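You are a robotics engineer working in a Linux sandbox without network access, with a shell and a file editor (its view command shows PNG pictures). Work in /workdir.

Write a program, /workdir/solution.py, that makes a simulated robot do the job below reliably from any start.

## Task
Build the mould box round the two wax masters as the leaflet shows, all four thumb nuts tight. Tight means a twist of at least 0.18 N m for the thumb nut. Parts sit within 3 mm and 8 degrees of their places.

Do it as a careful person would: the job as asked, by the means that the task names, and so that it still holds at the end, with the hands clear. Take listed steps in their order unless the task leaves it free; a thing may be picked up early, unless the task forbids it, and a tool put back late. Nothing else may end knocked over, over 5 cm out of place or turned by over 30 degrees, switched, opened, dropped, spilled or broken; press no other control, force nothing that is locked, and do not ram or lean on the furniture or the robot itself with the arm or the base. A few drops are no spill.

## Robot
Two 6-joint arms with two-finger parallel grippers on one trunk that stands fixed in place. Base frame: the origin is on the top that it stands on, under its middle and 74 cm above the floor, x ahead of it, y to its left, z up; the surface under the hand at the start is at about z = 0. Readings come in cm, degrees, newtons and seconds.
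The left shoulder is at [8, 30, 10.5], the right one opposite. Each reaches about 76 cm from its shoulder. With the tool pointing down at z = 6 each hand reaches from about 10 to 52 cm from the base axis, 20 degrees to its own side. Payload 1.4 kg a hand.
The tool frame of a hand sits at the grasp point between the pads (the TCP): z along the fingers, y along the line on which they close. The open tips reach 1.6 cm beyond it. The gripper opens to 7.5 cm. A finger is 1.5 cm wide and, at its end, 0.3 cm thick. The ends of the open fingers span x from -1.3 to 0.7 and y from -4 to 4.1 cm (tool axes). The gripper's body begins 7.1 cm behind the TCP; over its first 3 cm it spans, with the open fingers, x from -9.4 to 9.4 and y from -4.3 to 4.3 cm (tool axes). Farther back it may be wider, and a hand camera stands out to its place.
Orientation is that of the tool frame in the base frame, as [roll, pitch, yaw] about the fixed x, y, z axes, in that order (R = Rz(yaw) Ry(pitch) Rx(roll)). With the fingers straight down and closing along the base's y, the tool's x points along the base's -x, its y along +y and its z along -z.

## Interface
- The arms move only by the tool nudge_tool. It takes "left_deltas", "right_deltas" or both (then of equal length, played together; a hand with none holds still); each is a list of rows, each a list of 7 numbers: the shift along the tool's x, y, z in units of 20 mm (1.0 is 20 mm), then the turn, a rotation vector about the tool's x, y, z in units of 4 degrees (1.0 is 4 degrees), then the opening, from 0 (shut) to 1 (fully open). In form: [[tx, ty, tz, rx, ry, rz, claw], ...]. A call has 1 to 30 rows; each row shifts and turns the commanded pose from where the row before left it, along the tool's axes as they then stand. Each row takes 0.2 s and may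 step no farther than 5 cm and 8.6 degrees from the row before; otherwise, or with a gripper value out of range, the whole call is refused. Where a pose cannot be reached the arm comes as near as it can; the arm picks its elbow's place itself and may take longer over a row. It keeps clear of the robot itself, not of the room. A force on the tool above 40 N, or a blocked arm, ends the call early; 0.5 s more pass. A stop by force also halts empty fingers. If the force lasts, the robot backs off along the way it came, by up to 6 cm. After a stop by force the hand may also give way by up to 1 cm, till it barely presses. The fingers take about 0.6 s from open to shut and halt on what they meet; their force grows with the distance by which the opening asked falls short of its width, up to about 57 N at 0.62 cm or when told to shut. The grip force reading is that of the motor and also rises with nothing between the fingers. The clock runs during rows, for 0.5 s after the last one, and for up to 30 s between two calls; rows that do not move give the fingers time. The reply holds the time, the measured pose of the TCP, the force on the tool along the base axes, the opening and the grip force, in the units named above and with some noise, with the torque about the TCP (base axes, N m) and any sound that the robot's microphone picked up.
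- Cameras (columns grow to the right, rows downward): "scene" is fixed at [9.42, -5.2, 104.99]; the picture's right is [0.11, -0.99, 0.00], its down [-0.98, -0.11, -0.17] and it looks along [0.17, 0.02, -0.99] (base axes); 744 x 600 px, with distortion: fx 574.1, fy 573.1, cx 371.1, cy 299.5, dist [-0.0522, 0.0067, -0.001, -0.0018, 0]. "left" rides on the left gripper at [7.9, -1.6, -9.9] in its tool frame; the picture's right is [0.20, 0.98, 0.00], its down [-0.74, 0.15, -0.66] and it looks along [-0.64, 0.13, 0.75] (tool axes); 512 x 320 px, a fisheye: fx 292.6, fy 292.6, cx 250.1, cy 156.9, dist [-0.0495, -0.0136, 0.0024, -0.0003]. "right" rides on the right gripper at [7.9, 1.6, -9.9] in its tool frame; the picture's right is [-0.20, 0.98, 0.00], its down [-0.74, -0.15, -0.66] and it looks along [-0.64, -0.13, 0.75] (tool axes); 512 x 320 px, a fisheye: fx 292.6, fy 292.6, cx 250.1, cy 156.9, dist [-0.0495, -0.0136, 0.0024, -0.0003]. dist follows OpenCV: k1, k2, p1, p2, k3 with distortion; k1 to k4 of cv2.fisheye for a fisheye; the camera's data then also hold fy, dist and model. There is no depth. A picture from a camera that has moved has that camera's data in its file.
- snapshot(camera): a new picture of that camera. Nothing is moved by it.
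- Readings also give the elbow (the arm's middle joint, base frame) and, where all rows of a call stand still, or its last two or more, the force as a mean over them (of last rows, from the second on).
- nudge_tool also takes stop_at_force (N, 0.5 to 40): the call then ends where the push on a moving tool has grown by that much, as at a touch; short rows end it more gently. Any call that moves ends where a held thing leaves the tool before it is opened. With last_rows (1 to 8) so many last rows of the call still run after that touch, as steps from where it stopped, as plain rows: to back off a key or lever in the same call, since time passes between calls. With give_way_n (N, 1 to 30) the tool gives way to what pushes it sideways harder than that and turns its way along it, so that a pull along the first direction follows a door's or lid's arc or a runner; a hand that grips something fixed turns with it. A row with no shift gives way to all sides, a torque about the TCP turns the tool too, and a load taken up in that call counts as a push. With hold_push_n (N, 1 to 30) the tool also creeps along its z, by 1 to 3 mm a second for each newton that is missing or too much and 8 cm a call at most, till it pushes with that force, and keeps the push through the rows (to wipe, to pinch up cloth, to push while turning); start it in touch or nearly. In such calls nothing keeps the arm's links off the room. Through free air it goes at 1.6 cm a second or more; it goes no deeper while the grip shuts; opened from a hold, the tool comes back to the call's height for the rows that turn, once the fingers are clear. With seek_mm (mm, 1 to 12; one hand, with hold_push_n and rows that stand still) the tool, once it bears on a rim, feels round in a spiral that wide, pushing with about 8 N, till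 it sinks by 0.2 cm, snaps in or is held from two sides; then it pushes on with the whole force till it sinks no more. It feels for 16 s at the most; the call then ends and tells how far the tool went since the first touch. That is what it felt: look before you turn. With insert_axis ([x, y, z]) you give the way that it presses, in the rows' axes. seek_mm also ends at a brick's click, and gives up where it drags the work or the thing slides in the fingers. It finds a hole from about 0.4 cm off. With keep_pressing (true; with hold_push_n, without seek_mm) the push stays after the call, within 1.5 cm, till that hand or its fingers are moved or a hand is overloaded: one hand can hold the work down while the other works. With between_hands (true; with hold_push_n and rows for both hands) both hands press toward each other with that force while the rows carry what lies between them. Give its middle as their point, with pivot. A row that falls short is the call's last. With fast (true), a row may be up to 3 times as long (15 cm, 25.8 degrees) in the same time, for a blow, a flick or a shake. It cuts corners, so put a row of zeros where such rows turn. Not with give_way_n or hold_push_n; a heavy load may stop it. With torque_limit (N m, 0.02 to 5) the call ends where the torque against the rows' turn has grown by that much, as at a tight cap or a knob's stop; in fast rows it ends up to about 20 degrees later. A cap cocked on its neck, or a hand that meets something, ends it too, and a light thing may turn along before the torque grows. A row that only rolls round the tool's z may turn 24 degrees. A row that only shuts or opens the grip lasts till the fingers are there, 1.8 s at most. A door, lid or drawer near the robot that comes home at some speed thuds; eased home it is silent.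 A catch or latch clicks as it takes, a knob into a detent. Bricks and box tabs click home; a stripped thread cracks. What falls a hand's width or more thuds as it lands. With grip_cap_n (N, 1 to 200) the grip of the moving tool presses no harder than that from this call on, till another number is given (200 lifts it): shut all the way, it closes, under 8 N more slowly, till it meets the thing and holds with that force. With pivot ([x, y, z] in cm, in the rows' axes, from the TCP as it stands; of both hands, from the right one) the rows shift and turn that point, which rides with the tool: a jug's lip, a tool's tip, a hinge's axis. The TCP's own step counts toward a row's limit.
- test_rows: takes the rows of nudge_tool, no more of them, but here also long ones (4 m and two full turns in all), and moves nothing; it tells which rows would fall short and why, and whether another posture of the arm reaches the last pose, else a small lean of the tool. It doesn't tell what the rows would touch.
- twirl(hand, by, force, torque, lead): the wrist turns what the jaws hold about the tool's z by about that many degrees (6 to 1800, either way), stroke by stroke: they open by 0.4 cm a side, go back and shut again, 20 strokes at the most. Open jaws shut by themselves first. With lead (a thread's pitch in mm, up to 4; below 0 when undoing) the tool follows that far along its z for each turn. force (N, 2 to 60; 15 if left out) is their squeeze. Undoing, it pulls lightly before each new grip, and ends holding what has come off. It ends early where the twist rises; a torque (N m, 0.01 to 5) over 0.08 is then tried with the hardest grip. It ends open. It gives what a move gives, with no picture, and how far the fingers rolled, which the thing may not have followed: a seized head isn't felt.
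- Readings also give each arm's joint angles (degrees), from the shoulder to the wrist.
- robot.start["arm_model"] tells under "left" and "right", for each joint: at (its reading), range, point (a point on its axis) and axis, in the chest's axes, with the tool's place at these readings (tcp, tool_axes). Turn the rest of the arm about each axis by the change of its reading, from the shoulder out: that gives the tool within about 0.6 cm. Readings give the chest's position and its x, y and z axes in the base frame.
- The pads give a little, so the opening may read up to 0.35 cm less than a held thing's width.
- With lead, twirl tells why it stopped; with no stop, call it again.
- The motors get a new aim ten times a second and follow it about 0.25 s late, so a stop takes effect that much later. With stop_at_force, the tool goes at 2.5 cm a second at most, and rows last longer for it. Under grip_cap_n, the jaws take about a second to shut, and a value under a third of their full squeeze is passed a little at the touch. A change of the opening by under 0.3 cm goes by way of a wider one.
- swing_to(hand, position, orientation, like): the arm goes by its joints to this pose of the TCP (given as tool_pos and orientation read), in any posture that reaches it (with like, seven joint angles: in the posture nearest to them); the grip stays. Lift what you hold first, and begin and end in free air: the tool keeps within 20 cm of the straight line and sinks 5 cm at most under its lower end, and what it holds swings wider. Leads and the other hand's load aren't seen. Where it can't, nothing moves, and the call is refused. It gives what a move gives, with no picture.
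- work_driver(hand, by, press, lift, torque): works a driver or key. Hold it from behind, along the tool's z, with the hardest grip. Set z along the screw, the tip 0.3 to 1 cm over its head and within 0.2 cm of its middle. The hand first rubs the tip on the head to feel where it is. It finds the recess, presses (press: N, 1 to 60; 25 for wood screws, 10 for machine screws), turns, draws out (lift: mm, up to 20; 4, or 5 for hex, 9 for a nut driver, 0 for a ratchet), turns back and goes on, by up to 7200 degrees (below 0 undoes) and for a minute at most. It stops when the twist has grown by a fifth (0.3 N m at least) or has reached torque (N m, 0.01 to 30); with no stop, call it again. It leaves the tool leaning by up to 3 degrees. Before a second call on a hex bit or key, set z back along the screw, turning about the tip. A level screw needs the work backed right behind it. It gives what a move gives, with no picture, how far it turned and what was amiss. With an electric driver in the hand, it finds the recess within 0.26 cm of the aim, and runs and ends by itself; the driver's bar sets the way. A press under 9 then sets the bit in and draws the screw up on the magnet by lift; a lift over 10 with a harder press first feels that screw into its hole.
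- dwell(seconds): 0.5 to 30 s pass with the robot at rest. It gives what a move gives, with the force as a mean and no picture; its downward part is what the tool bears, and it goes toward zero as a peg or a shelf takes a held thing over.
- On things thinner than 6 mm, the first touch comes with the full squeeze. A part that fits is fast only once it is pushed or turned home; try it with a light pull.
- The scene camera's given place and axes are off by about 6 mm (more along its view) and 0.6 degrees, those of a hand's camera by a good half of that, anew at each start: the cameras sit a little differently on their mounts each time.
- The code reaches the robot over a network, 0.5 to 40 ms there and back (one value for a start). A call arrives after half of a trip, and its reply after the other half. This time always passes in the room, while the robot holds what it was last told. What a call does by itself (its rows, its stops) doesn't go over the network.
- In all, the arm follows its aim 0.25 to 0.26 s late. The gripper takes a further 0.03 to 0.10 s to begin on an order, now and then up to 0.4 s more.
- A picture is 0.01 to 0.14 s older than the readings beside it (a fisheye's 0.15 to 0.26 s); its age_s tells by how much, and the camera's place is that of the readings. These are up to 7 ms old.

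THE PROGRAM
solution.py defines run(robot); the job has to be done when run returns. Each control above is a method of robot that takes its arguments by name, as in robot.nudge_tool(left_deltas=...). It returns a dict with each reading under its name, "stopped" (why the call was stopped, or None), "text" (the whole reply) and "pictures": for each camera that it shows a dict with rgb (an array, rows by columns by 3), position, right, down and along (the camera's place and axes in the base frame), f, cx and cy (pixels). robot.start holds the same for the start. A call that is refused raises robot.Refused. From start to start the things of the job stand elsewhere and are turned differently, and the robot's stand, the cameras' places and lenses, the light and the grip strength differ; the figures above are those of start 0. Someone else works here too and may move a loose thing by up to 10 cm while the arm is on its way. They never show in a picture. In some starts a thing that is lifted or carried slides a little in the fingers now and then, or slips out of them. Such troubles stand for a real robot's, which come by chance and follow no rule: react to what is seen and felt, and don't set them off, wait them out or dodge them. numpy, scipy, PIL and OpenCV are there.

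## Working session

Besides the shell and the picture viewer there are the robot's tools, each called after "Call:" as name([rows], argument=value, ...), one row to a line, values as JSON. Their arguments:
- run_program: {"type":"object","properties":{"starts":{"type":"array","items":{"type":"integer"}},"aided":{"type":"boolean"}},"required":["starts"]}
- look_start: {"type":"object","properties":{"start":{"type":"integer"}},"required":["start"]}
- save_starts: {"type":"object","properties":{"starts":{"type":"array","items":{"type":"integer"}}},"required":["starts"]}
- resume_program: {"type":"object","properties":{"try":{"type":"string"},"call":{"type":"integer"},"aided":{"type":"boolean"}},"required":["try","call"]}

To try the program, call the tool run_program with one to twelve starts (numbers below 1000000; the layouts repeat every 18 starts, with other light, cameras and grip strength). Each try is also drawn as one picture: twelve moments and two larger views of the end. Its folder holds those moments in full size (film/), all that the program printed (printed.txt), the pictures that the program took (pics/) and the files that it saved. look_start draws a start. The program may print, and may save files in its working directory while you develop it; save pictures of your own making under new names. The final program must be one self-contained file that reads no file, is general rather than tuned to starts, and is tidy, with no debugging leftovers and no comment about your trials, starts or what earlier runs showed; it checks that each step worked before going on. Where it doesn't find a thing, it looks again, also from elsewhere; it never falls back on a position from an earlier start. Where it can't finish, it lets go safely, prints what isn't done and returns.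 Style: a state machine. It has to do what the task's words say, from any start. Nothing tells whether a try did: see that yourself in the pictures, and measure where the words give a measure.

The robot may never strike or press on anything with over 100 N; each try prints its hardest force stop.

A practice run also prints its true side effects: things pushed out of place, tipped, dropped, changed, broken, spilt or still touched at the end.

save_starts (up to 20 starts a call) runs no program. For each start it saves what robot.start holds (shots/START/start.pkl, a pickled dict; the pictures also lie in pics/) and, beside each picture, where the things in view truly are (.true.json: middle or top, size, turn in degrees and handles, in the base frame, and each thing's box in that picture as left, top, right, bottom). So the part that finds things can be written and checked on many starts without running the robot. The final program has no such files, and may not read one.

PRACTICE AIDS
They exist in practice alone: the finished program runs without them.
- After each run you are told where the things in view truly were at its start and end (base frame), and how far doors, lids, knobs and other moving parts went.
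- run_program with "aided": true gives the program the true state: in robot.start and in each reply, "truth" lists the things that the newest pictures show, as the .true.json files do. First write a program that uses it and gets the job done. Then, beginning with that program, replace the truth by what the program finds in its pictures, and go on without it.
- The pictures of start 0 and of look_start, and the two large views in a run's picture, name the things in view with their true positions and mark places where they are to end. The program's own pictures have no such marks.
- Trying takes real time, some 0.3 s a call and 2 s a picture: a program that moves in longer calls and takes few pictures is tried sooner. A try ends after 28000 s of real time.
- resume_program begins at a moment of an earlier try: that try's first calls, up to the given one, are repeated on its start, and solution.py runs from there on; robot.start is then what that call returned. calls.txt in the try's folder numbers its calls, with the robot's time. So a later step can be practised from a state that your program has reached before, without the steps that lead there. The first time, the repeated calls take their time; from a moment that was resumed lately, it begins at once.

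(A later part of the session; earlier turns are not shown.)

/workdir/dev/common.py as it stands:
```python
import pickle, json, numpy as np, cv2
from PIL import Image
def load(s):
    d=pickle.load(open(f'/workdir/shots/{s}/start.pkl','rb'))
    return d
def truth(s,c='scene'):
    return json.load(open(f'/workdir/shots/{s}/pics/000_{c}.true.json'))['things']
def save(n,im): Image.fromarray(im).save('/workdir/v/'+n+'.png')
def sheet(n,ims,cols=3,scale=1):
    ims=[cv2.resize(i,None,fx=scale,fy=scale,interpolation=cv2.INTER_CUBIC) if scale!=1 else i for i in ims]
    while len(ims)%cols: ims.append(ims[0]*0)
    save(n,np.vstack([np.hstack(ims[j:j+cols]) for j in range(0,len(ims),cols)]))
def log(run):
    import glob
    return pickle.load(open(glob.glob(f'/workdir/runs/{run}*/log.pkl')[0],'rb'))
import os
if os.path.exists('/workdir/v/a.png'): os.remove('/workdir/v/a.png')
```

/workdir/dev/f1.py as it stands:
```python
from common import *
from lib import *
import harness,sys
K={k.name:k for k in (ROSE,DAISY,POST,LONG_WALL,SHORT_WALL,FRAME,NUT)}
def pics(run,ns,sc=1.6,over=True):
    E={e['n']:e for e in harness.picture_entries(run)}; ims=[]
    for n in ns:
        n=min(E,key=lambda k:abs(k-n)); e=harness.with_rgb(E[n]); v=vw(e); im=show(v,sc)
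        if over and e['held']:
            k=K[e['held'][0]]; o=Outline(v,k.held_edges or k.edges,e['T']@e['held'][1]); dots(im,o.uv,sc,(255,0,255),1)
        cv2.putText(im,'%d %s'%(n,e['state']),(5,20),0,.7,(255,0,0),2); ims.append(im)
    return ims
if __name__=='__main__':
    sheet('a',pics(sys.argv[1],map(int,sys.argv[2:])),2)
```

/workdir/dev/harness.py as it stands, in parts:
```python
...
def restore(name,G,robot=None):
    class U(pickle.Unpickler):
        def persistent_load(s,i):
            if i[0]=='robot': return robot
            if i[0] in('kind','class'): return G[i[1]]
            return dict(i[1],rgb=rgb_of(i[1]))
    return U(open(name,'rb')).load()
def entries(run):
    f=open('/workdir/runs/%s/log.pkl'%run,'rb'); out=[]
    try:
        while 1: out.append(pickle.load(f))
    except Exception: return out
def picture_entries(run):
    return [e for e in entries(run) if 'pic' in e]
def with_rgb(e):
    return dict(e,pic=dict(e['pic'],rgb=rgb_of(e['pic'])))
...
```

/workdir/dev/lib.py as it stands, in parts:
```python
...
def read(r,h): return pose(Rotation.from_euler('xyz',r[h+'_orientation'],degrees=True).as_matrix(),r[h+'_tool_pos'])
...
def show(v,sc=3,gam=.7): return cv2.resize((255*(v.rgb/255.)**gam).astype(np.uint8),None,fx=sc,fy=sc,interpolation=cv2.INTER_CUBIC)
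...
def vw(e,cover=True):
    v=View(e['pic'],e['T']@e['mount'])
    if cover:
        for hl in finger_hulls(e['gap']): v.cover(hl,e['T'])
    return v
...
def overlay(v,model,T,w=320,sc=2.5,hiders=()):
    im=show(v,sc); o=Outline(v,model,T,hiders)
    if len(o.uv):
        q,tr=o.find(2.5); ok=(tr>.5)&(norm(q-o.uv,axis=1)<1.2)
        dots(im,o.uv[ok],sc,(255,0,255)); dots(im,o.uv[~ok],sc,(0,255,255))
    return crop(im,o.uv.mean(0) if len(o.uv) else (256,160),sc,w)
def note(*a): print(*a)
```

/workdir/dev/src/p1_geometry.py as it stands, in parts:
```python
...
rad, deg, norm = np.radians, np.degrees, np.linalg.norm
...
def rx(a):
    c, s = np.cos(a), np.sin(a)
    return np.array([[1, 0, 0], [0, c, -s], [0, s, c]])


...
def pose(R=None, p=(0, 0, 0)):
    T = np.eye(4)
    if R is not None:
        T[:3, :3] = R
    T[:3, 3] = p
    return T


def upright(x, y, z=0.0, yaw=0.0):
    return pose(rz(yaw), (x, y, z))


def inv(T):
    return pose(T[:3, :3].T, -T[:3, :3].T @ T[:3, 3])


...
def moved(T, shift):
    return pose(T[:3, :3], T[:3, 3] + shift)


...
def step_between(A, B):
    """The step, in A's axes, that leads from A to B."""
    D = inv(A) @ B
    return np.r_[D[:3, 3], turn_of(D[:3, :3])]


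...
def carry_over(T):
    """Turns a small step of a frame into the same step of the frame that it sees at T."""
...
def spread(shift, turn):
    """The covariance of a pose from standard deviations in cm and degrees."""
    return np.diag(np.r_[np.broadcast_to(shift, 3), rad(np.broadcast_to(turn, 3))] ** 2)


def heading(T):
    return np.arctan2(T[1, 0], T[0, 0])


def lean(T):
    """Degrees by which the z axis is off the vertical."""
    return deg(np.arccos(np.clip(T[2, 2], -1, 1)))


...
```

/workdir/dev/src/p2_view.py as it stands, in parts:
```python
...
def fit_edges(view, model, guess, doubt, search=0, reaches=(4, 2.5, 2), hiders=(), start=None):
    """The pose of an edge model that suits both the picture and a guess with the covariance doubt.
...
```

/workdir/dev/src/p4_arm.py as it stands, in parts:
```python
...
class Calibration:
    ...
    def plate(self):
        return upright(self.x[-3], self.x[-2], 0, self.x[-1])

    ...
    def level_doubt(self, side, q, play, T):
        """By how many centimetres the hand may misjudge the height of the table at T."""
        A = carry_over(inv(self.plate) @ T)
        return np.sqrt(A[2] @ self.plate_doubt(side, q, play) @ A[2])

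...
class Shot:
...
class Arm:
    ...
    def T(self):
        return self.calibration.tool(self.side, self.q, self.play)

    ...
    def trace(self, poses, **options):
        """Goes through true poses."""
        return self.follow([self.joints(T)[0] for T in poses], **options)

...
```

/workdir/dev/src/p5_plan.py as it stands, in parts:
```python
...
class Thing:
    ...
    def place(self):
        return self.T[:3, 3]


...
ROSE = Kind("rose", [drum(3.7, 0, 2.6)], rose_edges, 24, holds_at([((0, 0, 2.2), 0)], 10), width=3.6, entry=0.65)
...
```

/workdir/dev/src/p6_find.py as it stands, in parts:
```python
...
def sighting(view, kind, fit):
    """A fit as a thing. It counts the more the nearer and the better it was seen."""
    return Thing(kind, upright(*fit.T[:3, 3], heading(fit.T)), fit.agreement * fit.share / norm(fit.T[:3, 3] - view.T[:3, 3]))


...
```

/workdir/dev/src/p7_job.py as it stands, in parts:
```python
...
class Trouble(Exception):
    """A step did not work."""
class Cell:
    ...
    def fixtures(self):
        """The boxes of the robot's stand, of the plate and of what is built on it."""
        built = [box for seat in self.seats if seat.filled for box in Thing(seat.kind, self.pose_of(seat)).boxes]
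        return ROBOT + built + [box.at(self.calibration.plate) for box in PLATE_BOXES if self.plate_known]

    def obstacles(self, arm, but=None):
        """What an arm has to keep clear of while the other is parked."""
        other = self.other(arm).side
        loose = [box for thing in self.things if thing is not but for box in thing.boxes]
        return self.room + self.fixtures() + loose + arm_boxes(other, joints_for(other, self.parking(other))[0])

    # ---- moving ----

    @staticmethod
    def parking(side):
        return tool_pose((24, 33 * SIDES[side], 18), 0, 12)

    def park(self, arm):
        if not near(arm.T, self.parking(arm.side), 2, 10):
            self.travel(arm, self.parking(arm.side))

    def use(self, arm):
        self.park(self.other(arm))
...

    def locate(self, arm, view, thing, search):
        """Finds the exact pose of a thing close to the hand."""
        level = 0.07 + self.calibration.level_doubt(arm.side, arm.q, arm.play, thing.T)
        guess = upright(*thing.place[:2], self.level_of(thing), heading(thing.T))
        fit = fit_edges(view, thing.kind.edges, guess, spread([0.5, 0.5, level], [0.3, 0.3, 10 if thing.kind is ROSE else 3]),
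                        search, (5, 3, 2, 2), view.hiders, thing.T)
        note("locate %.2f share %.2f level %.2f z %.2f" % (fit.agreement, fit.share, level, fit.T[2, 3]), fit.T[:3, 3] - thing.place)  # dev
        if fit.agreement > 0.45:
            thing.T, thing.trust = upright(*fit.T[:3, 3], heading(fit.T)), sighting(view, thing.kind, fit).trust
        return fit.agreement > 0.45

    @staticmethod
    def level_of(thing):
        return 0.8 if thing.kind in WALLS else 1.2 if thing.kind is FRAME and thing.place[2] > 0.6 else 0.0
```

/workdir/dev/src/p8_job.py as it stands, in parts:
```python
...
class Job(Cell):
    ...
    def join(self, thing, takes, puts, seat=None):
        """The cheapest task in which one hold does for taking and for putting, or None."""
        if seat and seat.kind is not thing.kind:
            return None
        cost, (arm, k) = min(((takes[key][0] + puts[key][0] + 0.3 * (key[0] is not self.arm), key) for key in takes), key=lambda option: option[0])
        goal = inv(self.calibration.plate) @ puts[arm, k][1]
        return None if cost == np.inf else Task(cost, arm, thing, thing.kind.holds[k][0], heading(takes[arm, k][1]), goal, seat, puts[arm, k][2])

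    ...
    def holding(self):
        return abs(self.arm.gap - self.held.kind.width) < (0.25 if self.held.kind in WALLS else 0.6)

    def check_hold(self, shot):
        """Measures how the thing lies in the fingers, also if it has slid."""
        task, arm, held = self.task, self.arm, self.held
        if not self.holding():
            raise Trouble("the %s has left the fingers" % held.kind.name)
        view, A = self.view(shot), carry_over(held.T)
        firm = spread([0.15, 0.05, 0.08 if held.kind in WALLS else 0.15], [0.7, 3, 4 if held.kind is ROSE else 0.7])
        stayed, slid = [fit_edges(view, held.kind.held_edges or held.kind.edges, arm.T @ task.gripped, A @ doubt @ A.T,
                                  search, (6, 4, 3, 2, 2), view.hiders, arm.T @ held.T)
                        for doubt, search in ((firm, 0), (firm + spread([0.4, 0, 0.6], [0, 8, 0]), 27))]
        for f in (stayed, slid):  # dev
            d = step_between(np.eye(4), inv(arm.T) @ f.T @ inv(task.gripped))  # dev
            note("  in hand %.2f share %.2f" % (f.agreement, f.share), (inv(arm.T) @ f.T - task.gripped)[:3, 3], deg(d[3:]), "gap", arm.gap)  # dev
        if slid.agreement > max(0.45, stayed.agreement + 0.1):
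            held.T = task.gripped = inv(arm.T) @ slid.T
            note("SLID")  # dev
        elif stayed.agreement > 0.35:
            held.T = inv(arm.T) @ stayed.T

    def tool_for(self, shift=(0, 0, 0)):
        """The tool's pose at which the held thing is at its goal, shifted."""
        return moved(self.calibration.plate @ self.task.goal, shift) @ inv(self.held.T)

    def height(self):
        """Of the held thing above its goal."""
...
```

```bash
cd /workdir/dev; cat > f3.py <<'EOF'
from f1 import *
import glob
def ck(run,n):
    f=[f for f in sorted(glob.glob('/workdir/runs/%s/ck/*'%run)) if int(os.path.basename(f)[:4])<n][-1]
    import lib; return harness.restore(f,vars(lib))
if __name__=='__main__':
  ims=[]
  for run in ('023_start7',):
    for e in harness.picture_entries(run):
        if e['n']>440 : break
        if e['state'] in('approach','grip'):
            j=ck(run,e['n']); t=j.task.thing
            if t.kind not in WALLS: continue
            v=vw(harness.with_rgb(e)); o=[]; fs=[]
            g=upright(*t.place[:2],.8,heading(t.T)); top=pose(None,(0,0,4.4)); A=carry_over(inv(top))
            for ln in (0,-9,9):
                f=fit_edges(v,t.kind.edges,g@top@pose(rx(rad(ln)))@inv(top),A@spread([.5,.5,.17],[2.5,.3,3])@A.T,20,(5,3,2,2))
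                d=step_between(g@top,f.T@top); o.append('%.2f %s %.1f'%(f.agreement,d[:3],deg(d[3]))); fs.append(f)
            print(run[4:],e['n'],e['state'][0],' | '.join(o))
            f=max(fs,key=lambda f:f.agreement); ims.append(overlay(v,t.kind.edges,f.T,620,3)[:,160:-160])
  sheet('a',ims,5)
EOF
python3 f3.py
```

```text
start7 247 a 0.68 [ 0.25  0.1  -0.01] 0.8 | 0.59 [ 0.7   0.1  -0.03] -4.1 | 0.67 [-0.05  0.09  0.03] 2.8
start7 249 g 0.95 [ 0.07 -0.09  0.  ] -0.6 | 0.93 [ 0.14 -0.09  0.03] -1.1 | 0.95 [ 0.06 -0.1   0.05] -0.1
start7 273 a 0.62 [ 0.16 -0.21 -0.02] 0.1 | 0.65 [ 1.65 -0.2  -0.19] -8.9 | 0.81 [-0.09 -0.26 -0.04] 9.9
start7 275 g 0.74 [ 0.52 -0.01 -0.05] 8.7 | 0.61 [ 0.87 -0.02  0.03] -8.7 | 0.81 [ 0.32 -0.01 -0.05] 9.4
start7 306 a 0.67 [ 1.55 -0.35 -0.14] -0.0 | 0.60 [ 1.57 -0.35 -0.11] -9.7 | 0.64 [ 1.5  -0.39 -0.19] 8.9
start7 312 a 0.70 [ 1.6  -0.23 -0.15] 0.0 | 0.62 [ 1.63 -0.23 -0.12] -8.8 | 0.68 [ 1.59 -0.27 -0.19] 8.9
start7 317 a 0.81 [-1.02 -0.03 -0.07] -0.6 | 0.78 [-0.98 -0.04 -0.11] -2.2 | 0.65 [-1.04 -0.03 -0.07] 10.9
start7 322 g 0.86 [-0.19  0.06  0.15] -0.2 | 0.77 [ 0.11  0.02 -0.01] -7.2 | 0.65 [-0.25  0.07  0.19] 9.0
start7 351 a 0.80 [-1.03  0.02 -0.06] -0.9 | 0.79 [-0.98  0.02 -0.1 ] -2.1 | 0.64 [-1.05  0.02 -0.04] 9.8
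start7 354 g 0.86 [-0.07  0.06  0.14] -0.5 | 0.78 [0.11 0.03 0.04] -2.3 | 0.85 [-0.22  0.07  0.24] -0.0
```

View /workdir/v/a.png

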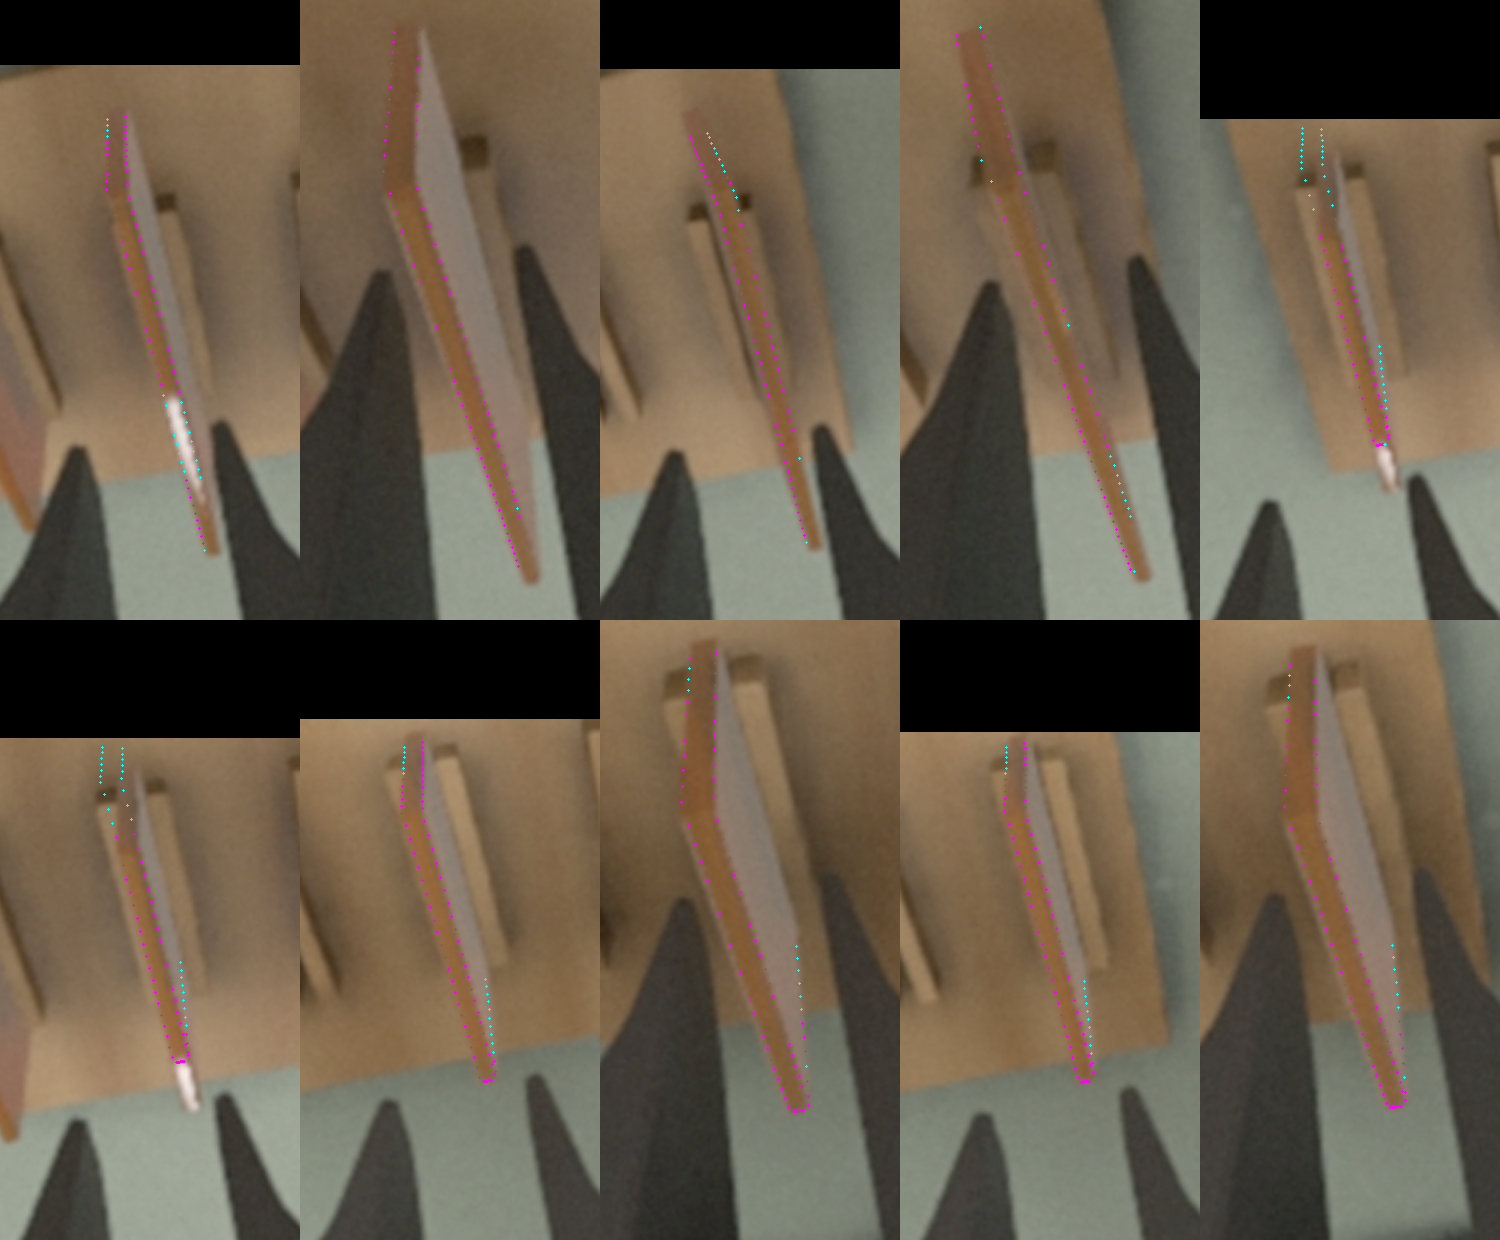

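```bash
cd /workdir/dev; python3 - <<'EOF'
p='src/p7_job.py'; s=open(p).read()
old=s[s.index('    def locate(self'):s.index('    @staticmethod\n    def level_of')]
new='''    def locate(self, arm, view, thing, search):
        """Finds the exact pose of a thing close to the hand. A wall may lean in its slot; its top is what counts."""
        kind, level = thing.kind, 0.07 + self.calibration.level_doubt(arm.side, arm.q, arm.play, thing.T)
        top, leans = (pose(None, 3.6 * Z), rad([0, 9, -9])) if kind in WALLS else (np.eye(4), [0])
        guess, A = upright(*thing.place[:2], self.level_of(thing), heading(thing.T)), carry_over(inv(top))
        doubt = A @ spread([0.5, 0.5, level], [2 if kind in WALLS else 0.3, 0.3, 10 if kind is ROSE else 3]) @ A.T
        fit = max((fit_edges(view, kind.edges, guess @ tip, doubt, reach, (5, 3, 2, 2), view.hiders, thing.T @ tip)
                   for tip in (top @ pose(rx(by)) @ inv(top) for by in leans) for reach in (0, search // 2, search)),
                  key=lambda fit: fit.agreement - 0.06 * norm((fit.T @ top - guess @ top)[:2, 3]))
        note("locate %.2f share %.2f level %.2f z %.2f lean %.1f" % (fit.agreement, fit.share, level, fit.T[2, 3], lean(fit.T)), fit.T[:3, 3] - thing.place)  # dev
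        if fit.agreement > 0.45:
            thing.T, thing.trust = upright(*(fit.T @ top)[:3, 3], heading(fit.T)) @ inv(top), sighting(view, kind, fit).trust
        return fit.agreement > 0.45

'''
s=s.replace(old,new); open(p,'w').write(s)
p='src/p8_job.py'; s=open(p).read()
old=s[s.index('    def check_hold('):s.index('    def tool_for(')]
new='''    def check_hold(self, shot):
        """Measures how the thing lies in the fingers, also if it has slid."""
        task, arm, held = self.task, self.arm, self.held
        if not self.holding():
            raise Trouble("the %s has left the fingers" % held.kind.name)
        view, A = self.view(shot), carry_over(held.T)

        def fit(guess, doubt, search, start):
            return fit_edges(view, held.kind.held_edges or held.kind.edges, guess, A @ doubt @ A.T, search, (6, 4, 3, 2, 2), view.hiders, start)

        firm = spread([0.15, 0.05, 0.08 if held.kind in WALLS else 0.15], [0.7, 0.7, 4 if held.kind is ROSE else 0.7])
        stayed = fit(arm.T @ task.gripped, firm, 0, arm.T @ held.T)
        slid = max((fit(moved(arm.T @ task.gripped, -depth * Z), firm + spread([0.2, 0, 0.25], [0, 3, 0]), search, None)
                    for depth in np.arange(-0.5, 2.6, 0.5) for search in (0, 15)), key=lambda fit: fit.agreement)
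        for f in (stayed, slid):  # dev
            d = step_between(np.eye(4), inv(arm.T) @ f.T @ inv(task.gripped))  # dev
            note("  in hand %.2f share %.2f" % (f.agreement, f.share), (inv(arm.T) @ f.T - task.gripped)[:3, 3], deg(d[3:]), "gap", arm.gap)  # dev
        if slid.agreement > max(0.45, stayed.agreement + 0.12):
            held.T = task.gripped = inv(arm.T) @ slid.T
            note("SLID")  # dev
        elif stayed.agreement > 0.35:
            held.T = inv(arm.T) @ stayed.T

'''
s=s.replace(old,new); open(p,'w').write(s)
EOF
cat > f4.py <<'EOF'
from f3 import *
import lib,time
def job_at(run,e):
    j=ck(run,e['n']); a=j.arm=j.arms[e['h']]; a.q,a.play,a.gap=e['q'],e['play'],e['gap']; return j,a,Shot(a.side,harness.with_rgb(e)['pic'],a.q,a.play,a.gap)
if __name__=='__main__':
  L=[]; lib.note=lambda *a:L.append(' '.join(map(str,a)))
  for run in ('023_start3','023_start7','023_start15'):
    for e in harness.picture_entries(run):
        if e['n']>410 : break
        if e['state'] in('lift',) :
          for up in (0,.6,1.4):
            if up and e['held'][0] not in('long wall','short wall','frame') and run!='023_start3': continue
            j,a,sh=job_at(run,e); j.held.T=j.task.gripped=inv(a.T)@moved(a.T@j.task.gripped,up*Z); g0=j.task.gripped
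            L.clear(); t=time.time(); j.check_hold(sh)
            d=(a.T@j.held.T-a.T@g0)[:3,3]
            if not up: print('\n'+run[4:],e['n'],e['held'][0],end=': ')
            print(L[0][10:14],L[1][10:14],'S' if len(L)>2 else '-',d+up*Z,'%.1f'%lean(a.T@j.held.T@inv(a.T@g0)),end=' | ')
EOF
python3 f4.py
```

```text
start3 82 rose: 0.82 0.90 - [0.01 0.04 0.03] 0.3 | 0.82 0.90 - [-0.12  0.06  0.15] 0.1 | 0.22 0.90 S [ 0.1   0.01 -0.03] 3.7 | 
start3 111 daisy: 0.87 0.88 - [-0.13  0.1  -0.01] 0.4 | 0.26 0.88 S [-0.19  0.11  0.06] 0.7 | 0.00 0.88 S [-0.16  0.1   0.02] 0.6 | 
start3 140 post: 0.71 0.73 - [0.   0.02 0.06] 0.4 | 0.47 0.73 S [-0.05  0.    0.14] 1.0 | 0.25 0.73 S [-0.04  0.    0.13] 1.0 | 
start3 164 post: 0.21 0.64 S [ 0.01  0.05 -2.3 ] 1.8 | 0.12 0.64 S [-0.   -0.01 -2.21] 2.1 | 0.15 0.30 - [0.  0.  1.4] 0.0 | 
start3 316 post: 0.67 0.67 - [0.04 0.   0.04] 0.2 | 0.41 0.67 S [0.04 0.03 0.08] 0.4 | 0.35 0.67 S [0.04 0.07 0.14] 0.8 | 
start3 345 post: 0.72 0.78 - [-0.09  0.07 -0.01] 0.2 | 0.43 0.79 S [-0.22  0.09  0.17] 2.0 | 0.40 0.79 S [-0.22  0.09  0.17] 2.0 | 
start3 377 long wall: 0.96 0.97 - [0.05 0.18 0.04] 0.8 | 0.87 0.97 - [-0.04 -0.07  0.56] 0.3 | 0.57 0.97 S [0.05 0.21 0.1 ] 1.8 | 
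start3 403 long wall: 0.78 0.90 S [0.08 0.49 0.08] 2.1 | 0.87 0.90 - [-0.05  0.02  0.6 ] 0.2 | 0.63 0.90 S [0.05 0.4  0.23] 2.3 | 
start7 76 rose: 0.83 0.88 - [ 0.12 -0.    0.25] 0.4 | 
start7 107 daisy: 0.87 0.88 - [-0.02 -0.02  0.06] 0.6 | 
start7 134 post: 0.66 0.67 - [ 0.   -0.02  0.01] 0.2 | 
start7 164 post: 0.62 0.63 - [ 0.02  0.01 -0.03] 0.1 | 
start7 194 post: 0.54 0.61 - [-0.05 -0.03 -0.08] 0.3 | 
start7 226 post: 0.60 0.62 - [-0.06 -0.01 -0.  ] 0.0 | 
start7 252 long wall: 0.89 0.92 - [-0.11 -0.23  0.1 ] 0.4 | 0.90 0.92 - [-0.01  0.01  0.58] 0.6 | 0.61 0.92 S [-0.04 -0.08  0.5 ] 1.5 | 
start7 280 long wall: 0.63 0.94 S [-0.11 -0.58  0.75] 2.3 | 0.89 0.93 - [-0.08 -0.48  0.74] 0.3 | 0.89 0.93 - [ 0.06 -0.11  1.39] 0.3 | 
start7 327 short wall: 0.95 0.97 - [0.05 0.2  0.03] 0.6 | 0.89 0.97 - [-0.07 -0.07  0.56] 0.0 | 0.50 0.97 S [0.07 0.25 0.01] 1.7 | 
start7 359 short wall: 0.94 0.96 - [0.05 0.16 0.02] 0.6 | 0.87 0.96 - [-0.08 -0.1   0.53] 0.1 | 0.51 0.96 S [ 0.11  0.29 -0.22] 0.8 | 
start7 392 frame: 0.84 0.84 - [ 0.02 -0.03 -0.01] 0.3 | 0.63 0.84 S [ 0.02 -0.03 -0.01] 0.3 | 0.24 0.84 S [ 0.03 -0.03 -0.01] 0.3 | 
start15 76 rose: 0.82 0.84 - [0.03 0.03 0.  ] 0.2 | 
start15 105 daisy: 0.86 0.86 - [-0.03  0.06  0.02] 0.3 | 
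start15 171 post: 0.85 0.86 - [-0.09 -0.04  0.18] 0.3 | 
start15 198 post: 0.64 0.66 - [ 0.11 -0.03  0.19] 0.1 | 
start15 222 post: 0.35 0.56 S [0.15 0.04 0.37] 0.4 | 
start15 246 post: 0.58 0.60 - [-0.01 -0.    0.01] 0.2 | 
start15 273 long wall: 0.91 0.93 - [0.01 0.17 0.06] 0.3 | 0.89 0.93 - [-0.08 -0.07  0.55] 0.3 | 0.50 0.94 S [-0.02 -0.06  0.7 ] 2.2 | 
start15 302 short wall: 0.83 0.83 - [0.03 0.07 0.01] 0.6 | 0.80 0.84 - [-0.02 -0.17  0.53] 0.7 | 0.46 0.84 S [ 0.01 -0.01  0.26] 1.3 | 
start15 326 short wall: 0.92 0.95 - [0.03 0.11 0.05] 0.2 | 0.93 0.95 - [-0.03 -0.2   0.5 ] 0.3 | 0.56 0.95 S [ 0.01 -0.03  0.3 ] 1.0 | 
start15 360 long wall: 0.93 0.96 - [ 0.05 -0.15 -0.07] 0.1 | 0.60 0.96 S [ 0.07 -0.29  0.07] 0.3 | 0.09 0.95 S [ 0.1  -0.32  0.2 ] 1.4 | 
start15 390 frame: 0.79 0.79 - [-0.    0.02 -0.  ] 0.2 | 0.23 0.79 S [-0.01  0.02  0.01] 0.2 | 0.14 0.79 S [ 0.    0.03 -0.  ] 0.1 | 
```

```bash
cd /workdir/dev; cat > f5.py <<'EOF'
from f4 import *
ims=[]
for run in ('023_start0','023_start3','023_start7','023_start15'):
    E=harness.entries(run)[:460]
    for i,e in enumerate(E):
        if e['state']=='release' and E[i-1]['state']=='tilt_in':
            j=ck(run,e['n']); a=j.arm; goal=j.calibration.plate@j.task.goal; true=inv(a.T)@goal
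            k=max(n for n in range(i) if E[n]['state']=='lift' and 'pic' in E[n]); j0=ck(run,E[k]['n']); g=j0.task.gripped
            end=np.sign((inv(goal)@a.T)[0,0])
            def err(H): d=step_between(true,H); return '[%5.2f %5.2f %5.2f] %4.1f'%(-end*d[0],d[1],d[2],end*deg(d[4]))
            o=[err(g),err(j.held.T)]
            for f in [f for f in E[k:i] if 'pic' in f][:2]:
                v=vw(harness.with_rgb(f)); v.hiders=j.fixtures(); A=carry_over(g)
                ft=fit_edges(v,j.held.kind.held_edges,f['T']@g,A@spread([.15,.05,.08],.7)@A.T,0,(6,4,3,2,2),v.hiders); o.append(err(inv(f['T'])@ft.T))
            print(run[4:],e['n'],j.held.kind.name[0],' | '.join(o))
e=harness.with_rgb([e for e in harness.picture_entries('023_start3') if e['n']==399][0]); ims.append(show(vw(e),6)[180:1100,2200:3072])
e=harness.with_rgb([e for e in harness.picture_entries('023_start3') if e['n']==500 or e['n']==502][0]); ims.append(show(vw(e),6)[0:920,1000:1872])
sheet('a',ims,2)
EOF
python3 f5.py
```

```text
start0 251 l [-0.17 -0.05  0.13] -1.8 | [ 0.01 -0.09  0.21] -0.6 | [-0.02 -0.03  0.17] -1.3 | [-0.02 -0.08  0.18] -1.4
start0 281 l [-0.09  0.06  0.05] -2.2 | [ 0.12  0.09  0.15] -0.4 | [ 0.03  0.07  0.09] -1.8 | [ 0.08  0.07  0.10] -1.7
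start0 307 s [ 0.01  0.00  0.08] -1.1 | [ 0.15 -0.04  0.11]  0.0 | [ 0.13 -0.04  0.10] -0.8 | [ 0.12 -0.03  0.11] -0.8
start0 339 s [-0.20 -0.05  0.24] -2.4 | [ 0.05 -0.06  0.26] -0.4 | [ 0.01 -0.06  0.26] -1.8 | [-0.00 -0.05  0.26] -2.0
start3 391 l [-0.01  0.00  0.01]  0.1 | [-0.03  0.03  0.01] -0.3 | [ 0.17 -0.02  0.06]  0.7 | [ 0.05 -0.03  0.03]  0.2
start7 267 l [-0.10  0.03 -0.26] -1.8 | [ 0.16  0.07 -0.14] -0.5 | [ 0.14  0.10 -0.16] -1.5 | [ 0.13  0.10 -0.18] -1.4
start7 300 l [-0.60 -0.01 -0.44] -2.3 | [ 0.07 -0.00  0.14] -0.3 | [-0.35 -0.09 -0.39] -2.3 | [-0.20  0.05 -0.34] -2.1
start7 346 s [-0.13 -0.02  0.31] -2.3 | [-0.08  0.01  0.27] -0.4 | [ 0.08 -0.03  0.33] -1.7 | [-0.17  0.01  0.26] -1.9
start7 377 s [-0.20  0.04  0.14] -2.5 | [ 0.01  0.02  0.15] -0.4 | [-0.04  0.03  0.15] -2.0 | [-0.04  0.03  0.14] -1.9
start15 287 l [-0.02 -0.10 -0.32]  0.2 | [-0.03 -0.09 -0.32] -0.6 | [ 0.16 -0.10 -0.26]  0.5 | [ 0.05 -0.12 -0.29]  0.2
start15 315 s [ 0.02 -0.06  0.07] -0.8 | [ 0.11 -0.08  0.09] -0.6 | [ 0.10 -0.09  0.08] -0.7 | [ 0.11 -0.06  0.09] -0.8
start15 345 s [ 0.06  0.04 -0.03]  0.6 | [ 0.00  0.04 -0.02] -0.3 | [ 0.17  0.02  0.02]  0.8 | [ 0.05  0.04 -0.02]  0.5
start15 376 l [ 0.31 -0.15 -0.00]  0.1 | [ 0.19 -0.17 -0.05] -0.6 | [ 0.16 -0.19 -0.09]  0.2 | [ 0.18 -0.16 -0.08]  0.1
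```

View /workdir/v/a.png

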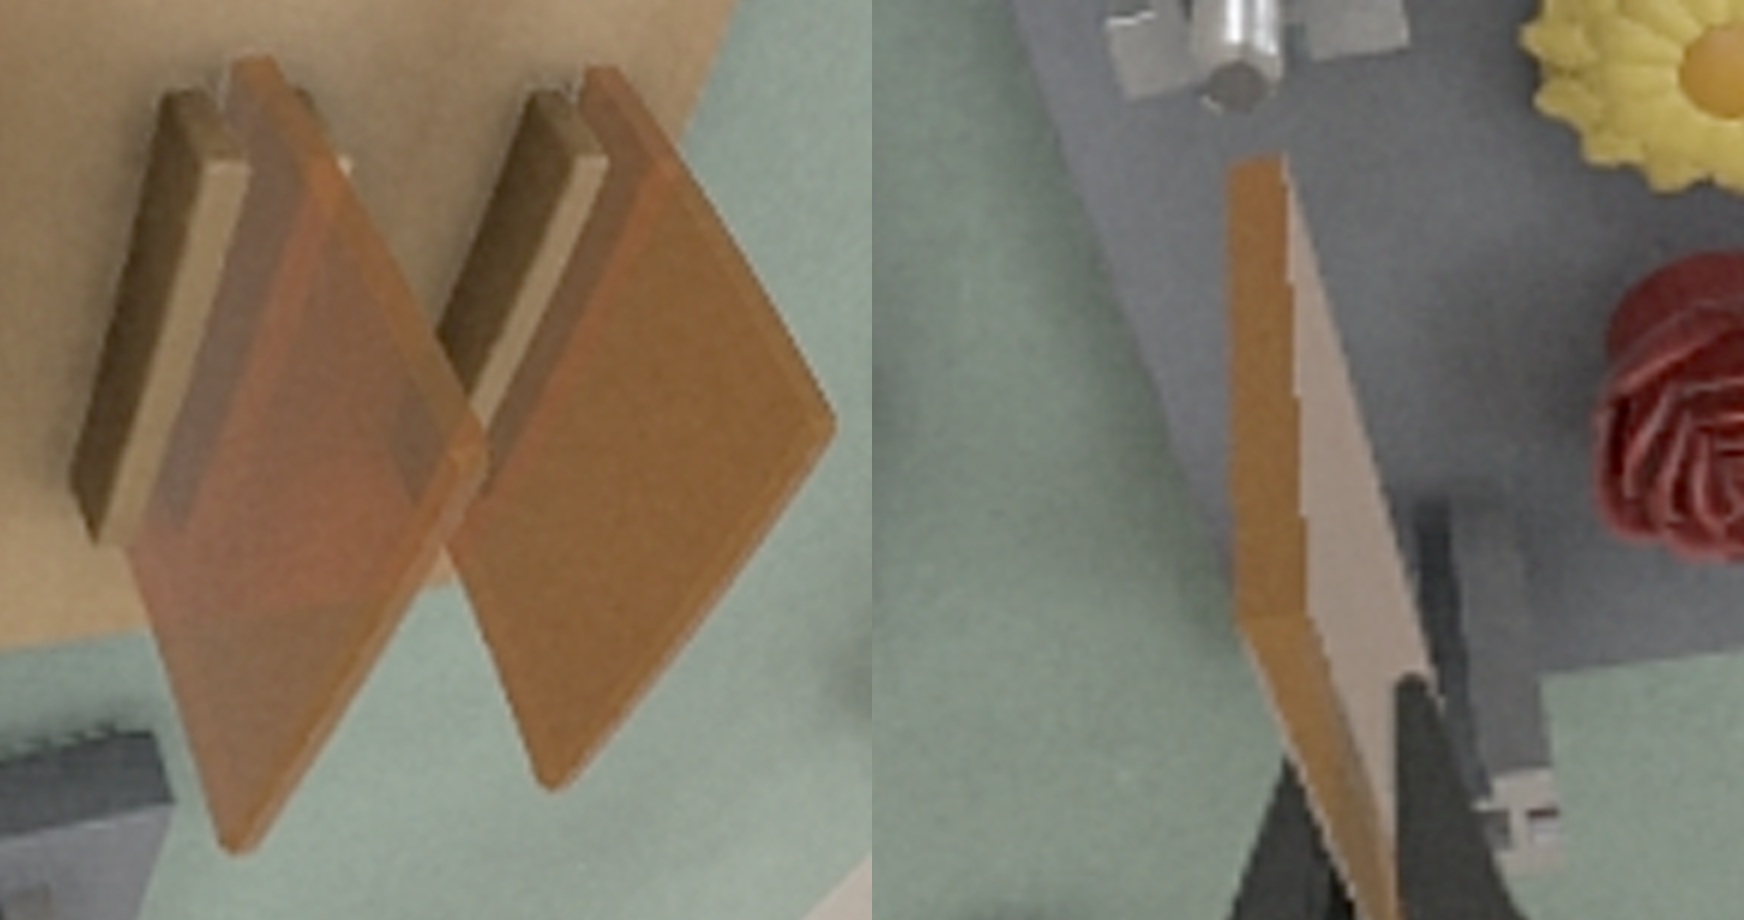

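```bash
cd /workdir/dev; cat > f6.py <<'EOF'
from f4 import *
for run in ('023_start0','023_start7','023_start15'):
    n=0
    for e in harness.entries(run):
        if e['state']=='tighten' and e['r'].get('stopped') and n<5:
            n+=1; h='left' if 'left_deltas' in e['args'] else 'right'; r=e['r']; print(run,e['n'],r[h+'_ft_torque'],r[h+'_grasp_force'],r[h+'_finger_gap'],r['stopped'][:20])
EOF
python3 f6.py; for s in 7 15; do awk '/task nut/{f=1} f' ../runs/023_start$s/trace.txt | grep -v "in hand\|==\|sight" | head -42 | cut -c1-100 | grep -v back; done
```

```text
023_start0 506 [0.04, 0.01, -0.03] 0.0 0.57 stopped in row 14 (r
023_start0 516 [-0.02, -0.04, -0.02] 0.1 0.73 stopped in row 13 (r
023_start0 529 [0.04, -0.03, -0.01] 0.0 0.73 stopped in row 10 (r
023_start0 542 [0.0, -0.03, 0.02] 0.2 0.49 stopped in row 12 (r
023_start0 551 [0.02, -0.06, 0.03] 0.1 0.43 stopped in row 15 (r
023_start7 481 [-0.04, 0.03, -0.02] 0.5 0.03 stopped in row 12 (r
023_start7 493 [-0.03, 0.0, -0.04] 0.0 0.0 stopped in row 12 (r
023_start7 503 [0.0, 0.0, -0.01] 0.0 0.0 stopped in row 11 (r
023_start7 512 [-0.02, -0.03, 0.02] 0.1 0.52 stopped in row 13 (r
023_start7 520 [-0.07, 0.09, -0.04] 0.0 0.03 stopped in row 10 (r
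023_start15 459 [-0.02, 0.03, -0.05] 0.0 0.55 stopped in row 12 (l
023_start15 469 [-0.05, 0.02, -0.03] 0.1 0.22 stopped in row 11 (l
023_start15 478 [-0.02, 0.02, -0.01] 0.1 0.0 stopped in row 11 (l
023_start15 487 [-0.05, -0.03, -0.01] 4.6 0.0 stopped in row 11 (l
023_start15 497 [0.02, -0.01, -0.04] 0.0 0.03 stopped in row 14 (l
406 task nut [36.38  5.78 -0.  ] right cost 2.4 tilt 0 [ 4.  -6.   7.7] sweep 239 seat
411 locate 0.92 share 1.00 level 0.18 z 0.01 [-0.  0.  0.]
416 locate 0.89 share 1.00 level 0.19 z 0.11 [-0.12 -0.05  0.1 ]
419 gap 2.42 off [-0.13  0.06 -0.22]
431    at [ 0.04 -0.02  0.93] lean 0.1 [0.8, 0.7, 0.4] gap 2.42
434    at [-0.1  -0.11  0.59] lean 0.3 [0.7, 0.3, 4.4] gap 2.42
435    at [-0.1  -0.11  0.54] lean 0.1 [-1.9, -0.2, 8.3] gap 2.42
436 RETRY
439    at [ 0.02 -0.02  0.99] lean 0.1 [-0.5, -0.1, -0.6] gap 2.42
442    at [ 0.1  -0.09  0.25] lean 0.5 [1.0, -0.1, -1.1] gap 2.42
443    at [ 0.16 -0.09 -0.  ] lean 0.6 [0.1, -0.2, 4.1] gap 2.42
444    at [ 0.09  0.27 -0.1 ] lean 0.7 [1.0, -0.1, 3.5] gap 2.42
444    twist 0.05
445    at [ 0.02  0.19 -0.04] lean 0.4 [0.2, 1.4, -8.7] gap 2.42
449 PLACED nut 0.93 share 1.00 [ 0.09  0.18 -0.14] lean 0.4
449 spin right tilt 0 148.3557351922979 -91.64426480770206
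457    stroke 0 0.0 gap 2.39 [ 0.05 -0.   -0.13] lag 0.4 [1.1, 0.2, 0.1] 677.5
459    nut 0.80 [ 0.06 -0.05  0.44]
460    stroke 1 0.01 gap 2.39 [0.04 0.02 0.09] lag 0.4 [0.5, 0.2, 0.4] 687.7
462    nut 0.76 [ 0.05 -0.07  0.29]
463    stroke 2 0.04 gap 2.39 [0.04 0.07 0.1 ] lag 0.5 [0.9, -0.6, 1.0] 697.9
465    nut 0.82 [ 0.05 -0.04  0.3 ]
466    stroke 3 0.0 gap 2.39 [ 0.06  0.04 -0.02] lag 0.3 [1.6, 0.3, 1.2] 708.0
468    nut 0.81 [ 0.06 -0.02  0.23]
469    stroke 4 0.03 gap 2.39 [ 0.11 -0.03 -0.08] lag -0.0 [0.1, -0.4, 0.1] 718.2
471    nut 0.71 [ 0.04 -0.06  0.06]
472    stroke 5 0.0 gap 2.37 [ 0.   -0.04 -0.04] lag 0.4 [0.8, -0.8, 1.0] 728.4
474    nut 0.77 [ 0.05 -0.03  0.12]
475    stroke 6 0.02 gap 2.39 [ 0.09  0.09 -0.15] lag 0.6 [0.1, -0.2, 0.3] 738.6
477    nut 0.72 [ 0.07 -0.04  0.02]
478    stroke 7 0.08 gap 2.39 [ 0.07  0.04 -0.09] lag 0.6 [0.8, 0.6, -0.1] 748.7
480    nut 0.67 [ 0.06 -0.07 -0.12]
481   >> stopped in row 12 (right hand): the held thing left the tool; the commanded pose is now the
481 TROUBLE stopped in row 12 (right hand): the held thing left the tool; the commanded pose is now 
404 task nut [35.9  35.3   0.01] left cost 2.3 tilt 0 [-4.   6.   7.7] sweep 239 seat
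408 locate 0.89 share 1.00 level 0.19 z 0.14 [-0.07 -0.02  0.14]
410 locate 0.92 share 1.00 level 0.19 z 0.21 [-0.05 -0.07  0.07]
413 gap 2.39 off [ 0.02 -0.02 -0.17]
419    at [-0.04  0.01  0.99] lean 0.1 [1.2, -0.9, -0.5] gap 2.39
422    at [-0.02 -0.01  0.16] lean 0.2 [-0.1, 0.1, -0.4] gap 2.39
423    at [ 0.03 -0.08 -0.05] lean 0.4 [0.8, 0.5, 1.7] gap 2.39
424    at [ 0.18  0.08 -0.14] lean 0.5 [0.4, -0.2, 2.2] gap 2.38
424    twist 0.02
425    at [ 0.07  0.15 -0.08] lean 0.3 [-0.1, 1.3, -9.4] gap 2.38
429 PLACED nut 0.93 share 1.00 [ 0.16  0.04 -0.06] lean 0.5
429 spin left tilt 0 72.1177845004039 -167.88221549959607
435    stroke 0 0.05 gap 2.39 [ 0.1   0.1  -0.13] lag 0.5 [-0.1, -0.1, 0.8] 631.8
437    nut 0.83 [-0.06 -0.06  0.47]
438    stroke 1 -0.03 gap 2.39 [0.14 0.14 0.02] lag 0.7 [-0.4, 1.3, 0.0] 642.0
440    nut 0.80 [-0.1  -0.07  0.37]
441    stroke 2 0.04 gap 2.39 [ 0.08  0.11 -0.06] lag 0.7 [-0.6, -1.6, 0.6] 652.2
443    nut 0.82 [-0.1  -0.06  0.3 ]
444    stroke 3 0.04 gap 2.39 [-0.03  0.04  0.02] lag 0.4 [0.8, -1.1, 0.1] 662.4
446    nut 0.82 [-0.04 -0.04  0.31]
447    stroke 4 0.0 gap 2.39 [-0.04  0.06 -0.12] lag 0.2 [0.2, -1.9, -0.8] 672.5
449    nut 0.81 [-0.09 -0.06  0.17]
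450    stroke 5 0.0 gap 2.39 [ 0.03  0.09 -0.08] lag 0.3 [0.6, -0.6, -1.4] 682.7
452    nut 0.80 [-0.09 -0.05  0.14]
453    stroke 6 0.04 gap 2.38 [ 0.04  0.13 -0.08] lag 0.7 [0.4, 0.1, -0.4] 692.8
455    nut 0.80 [-0.09 -0.06  0.06]
456    stroke 7 0.06 gap 2.39 [0.09 0.04 0.01] lag 0.8 [-0.8, -0.4, -0.4] 703.0
458    nut 0.79 [-0.09 -0.06 -0.02]
459   >> stopped in row 12 (left hand): the held thing left the tool; the commanded pose is now the 
459 TROUBLE stopped in row 12 (left hand): the held thing left the tool; the commanded pose is now t
462 spin left tilt 0 72.10439790163686 -167.8956020983631
469   >> stopped in row 11 (left hand): the held thing left the tool; the commanded pose is now the 
469 TROUBLE stopped in row 11 (left hand): the held thing left the tool; the commanded pose is now t
472 spin left tilt 0 72.09813555969949 -167.9018644403005
```

```bash
cd /workdir/dev; python3 - <<'EOF'
import re,numpy as np
L=open('/workdir/runs/023_start3/trace.txt').read().split('\n')[263:]
R=[];k=0
for i,l in enumerate(L):
    if '== tilt_in' in l: k=0
    if 'corner' in l:
        c=[float(x) for x in re.findall(r'-?\d+\.\d*',l.split('corner')[1])]
        a=[float(x) for x in re.findall(r'-?\d+\.\d*',L[i+1].split('at')[1])][:3]
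        b=[float(x) for x in re.findall(r'-?\d+\.\d*',L[i+2].split(' at')[1])][:3] if ' at' in L[i+2] else [0,0,9]
        R.append([k,*c,a[2],b[2]]); k+=1
R=np.array(R)
for k,ins in enumerate([0.19, 0.07, 0.3, 0.19, 0.0, 0.4]):
    r=R[R[:,0]==k]; print(ins,len(r),'corner in %.2f'%(r[:,3]<4.15).mean(),'entered %.2f'%(r[:,4]<3.95).mean(),'y mean %.2f sd %.2f'%(r[:,2].mean(),r[:,2].std()),'final',np.percentile(r[r[:,5]<9,5],[0,50,100]))
for lo in np.arange(-.25,.2,.05):
    r=R[(R[:,2]>=lo)&(R[:,2]<lo+.05)]
    if len(r): print('y %.2f'%lo,len(r),'corner in %.2f'%(r[:,3]<4.15).mean(),'entered %.2f'%(r[:,4]<3.95).mean())
EOF
```

```text
0.19 29 corner in 0.48 entered 0.76 y mean -0.04 sd 0.05 final [0.51 0.64 1.21]
0.07 29 corner in 0.79 entered 0.83 y mean -0.03 sd 0.05 final [0.4   0.625 0.79 ]
0.3 29 corner in 0.28 entered 0.41 y mean -0.06 sd 0.05 final [0.41  0.615 0.78 ]
0.19 29 corner in 0.41 entered 0.79 y mean -0.04 sd 0.06 final [0.51 0.62 0.72]
0.0 29 corner in 0.83 entered 0.93 y mean -0.02 sd 0.03 final [0.36 0.61 0.99]
0.4 29 corner in 0.31 entered 0.17 y mean -0.07 sd 0.06 final [0.55 0.62 0.7 ]
y -0.25 1 corner in 0.00 entered 0.00
y -0.20 4 corner in 0.00 entered 0.00
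y -0.15 20 corner in 0.15 entered 0.30
y -0.10 43 corner in 0.33 entered 0.47
y -0.05 67 corner in 0.61 entered 0.82
y -0.00 32 corner in 0.81 entered 0.78
y 0.05 6 corner in 0.83 entered 1.00
y 0.10 1 corner in 1.00 entered 1.00
```

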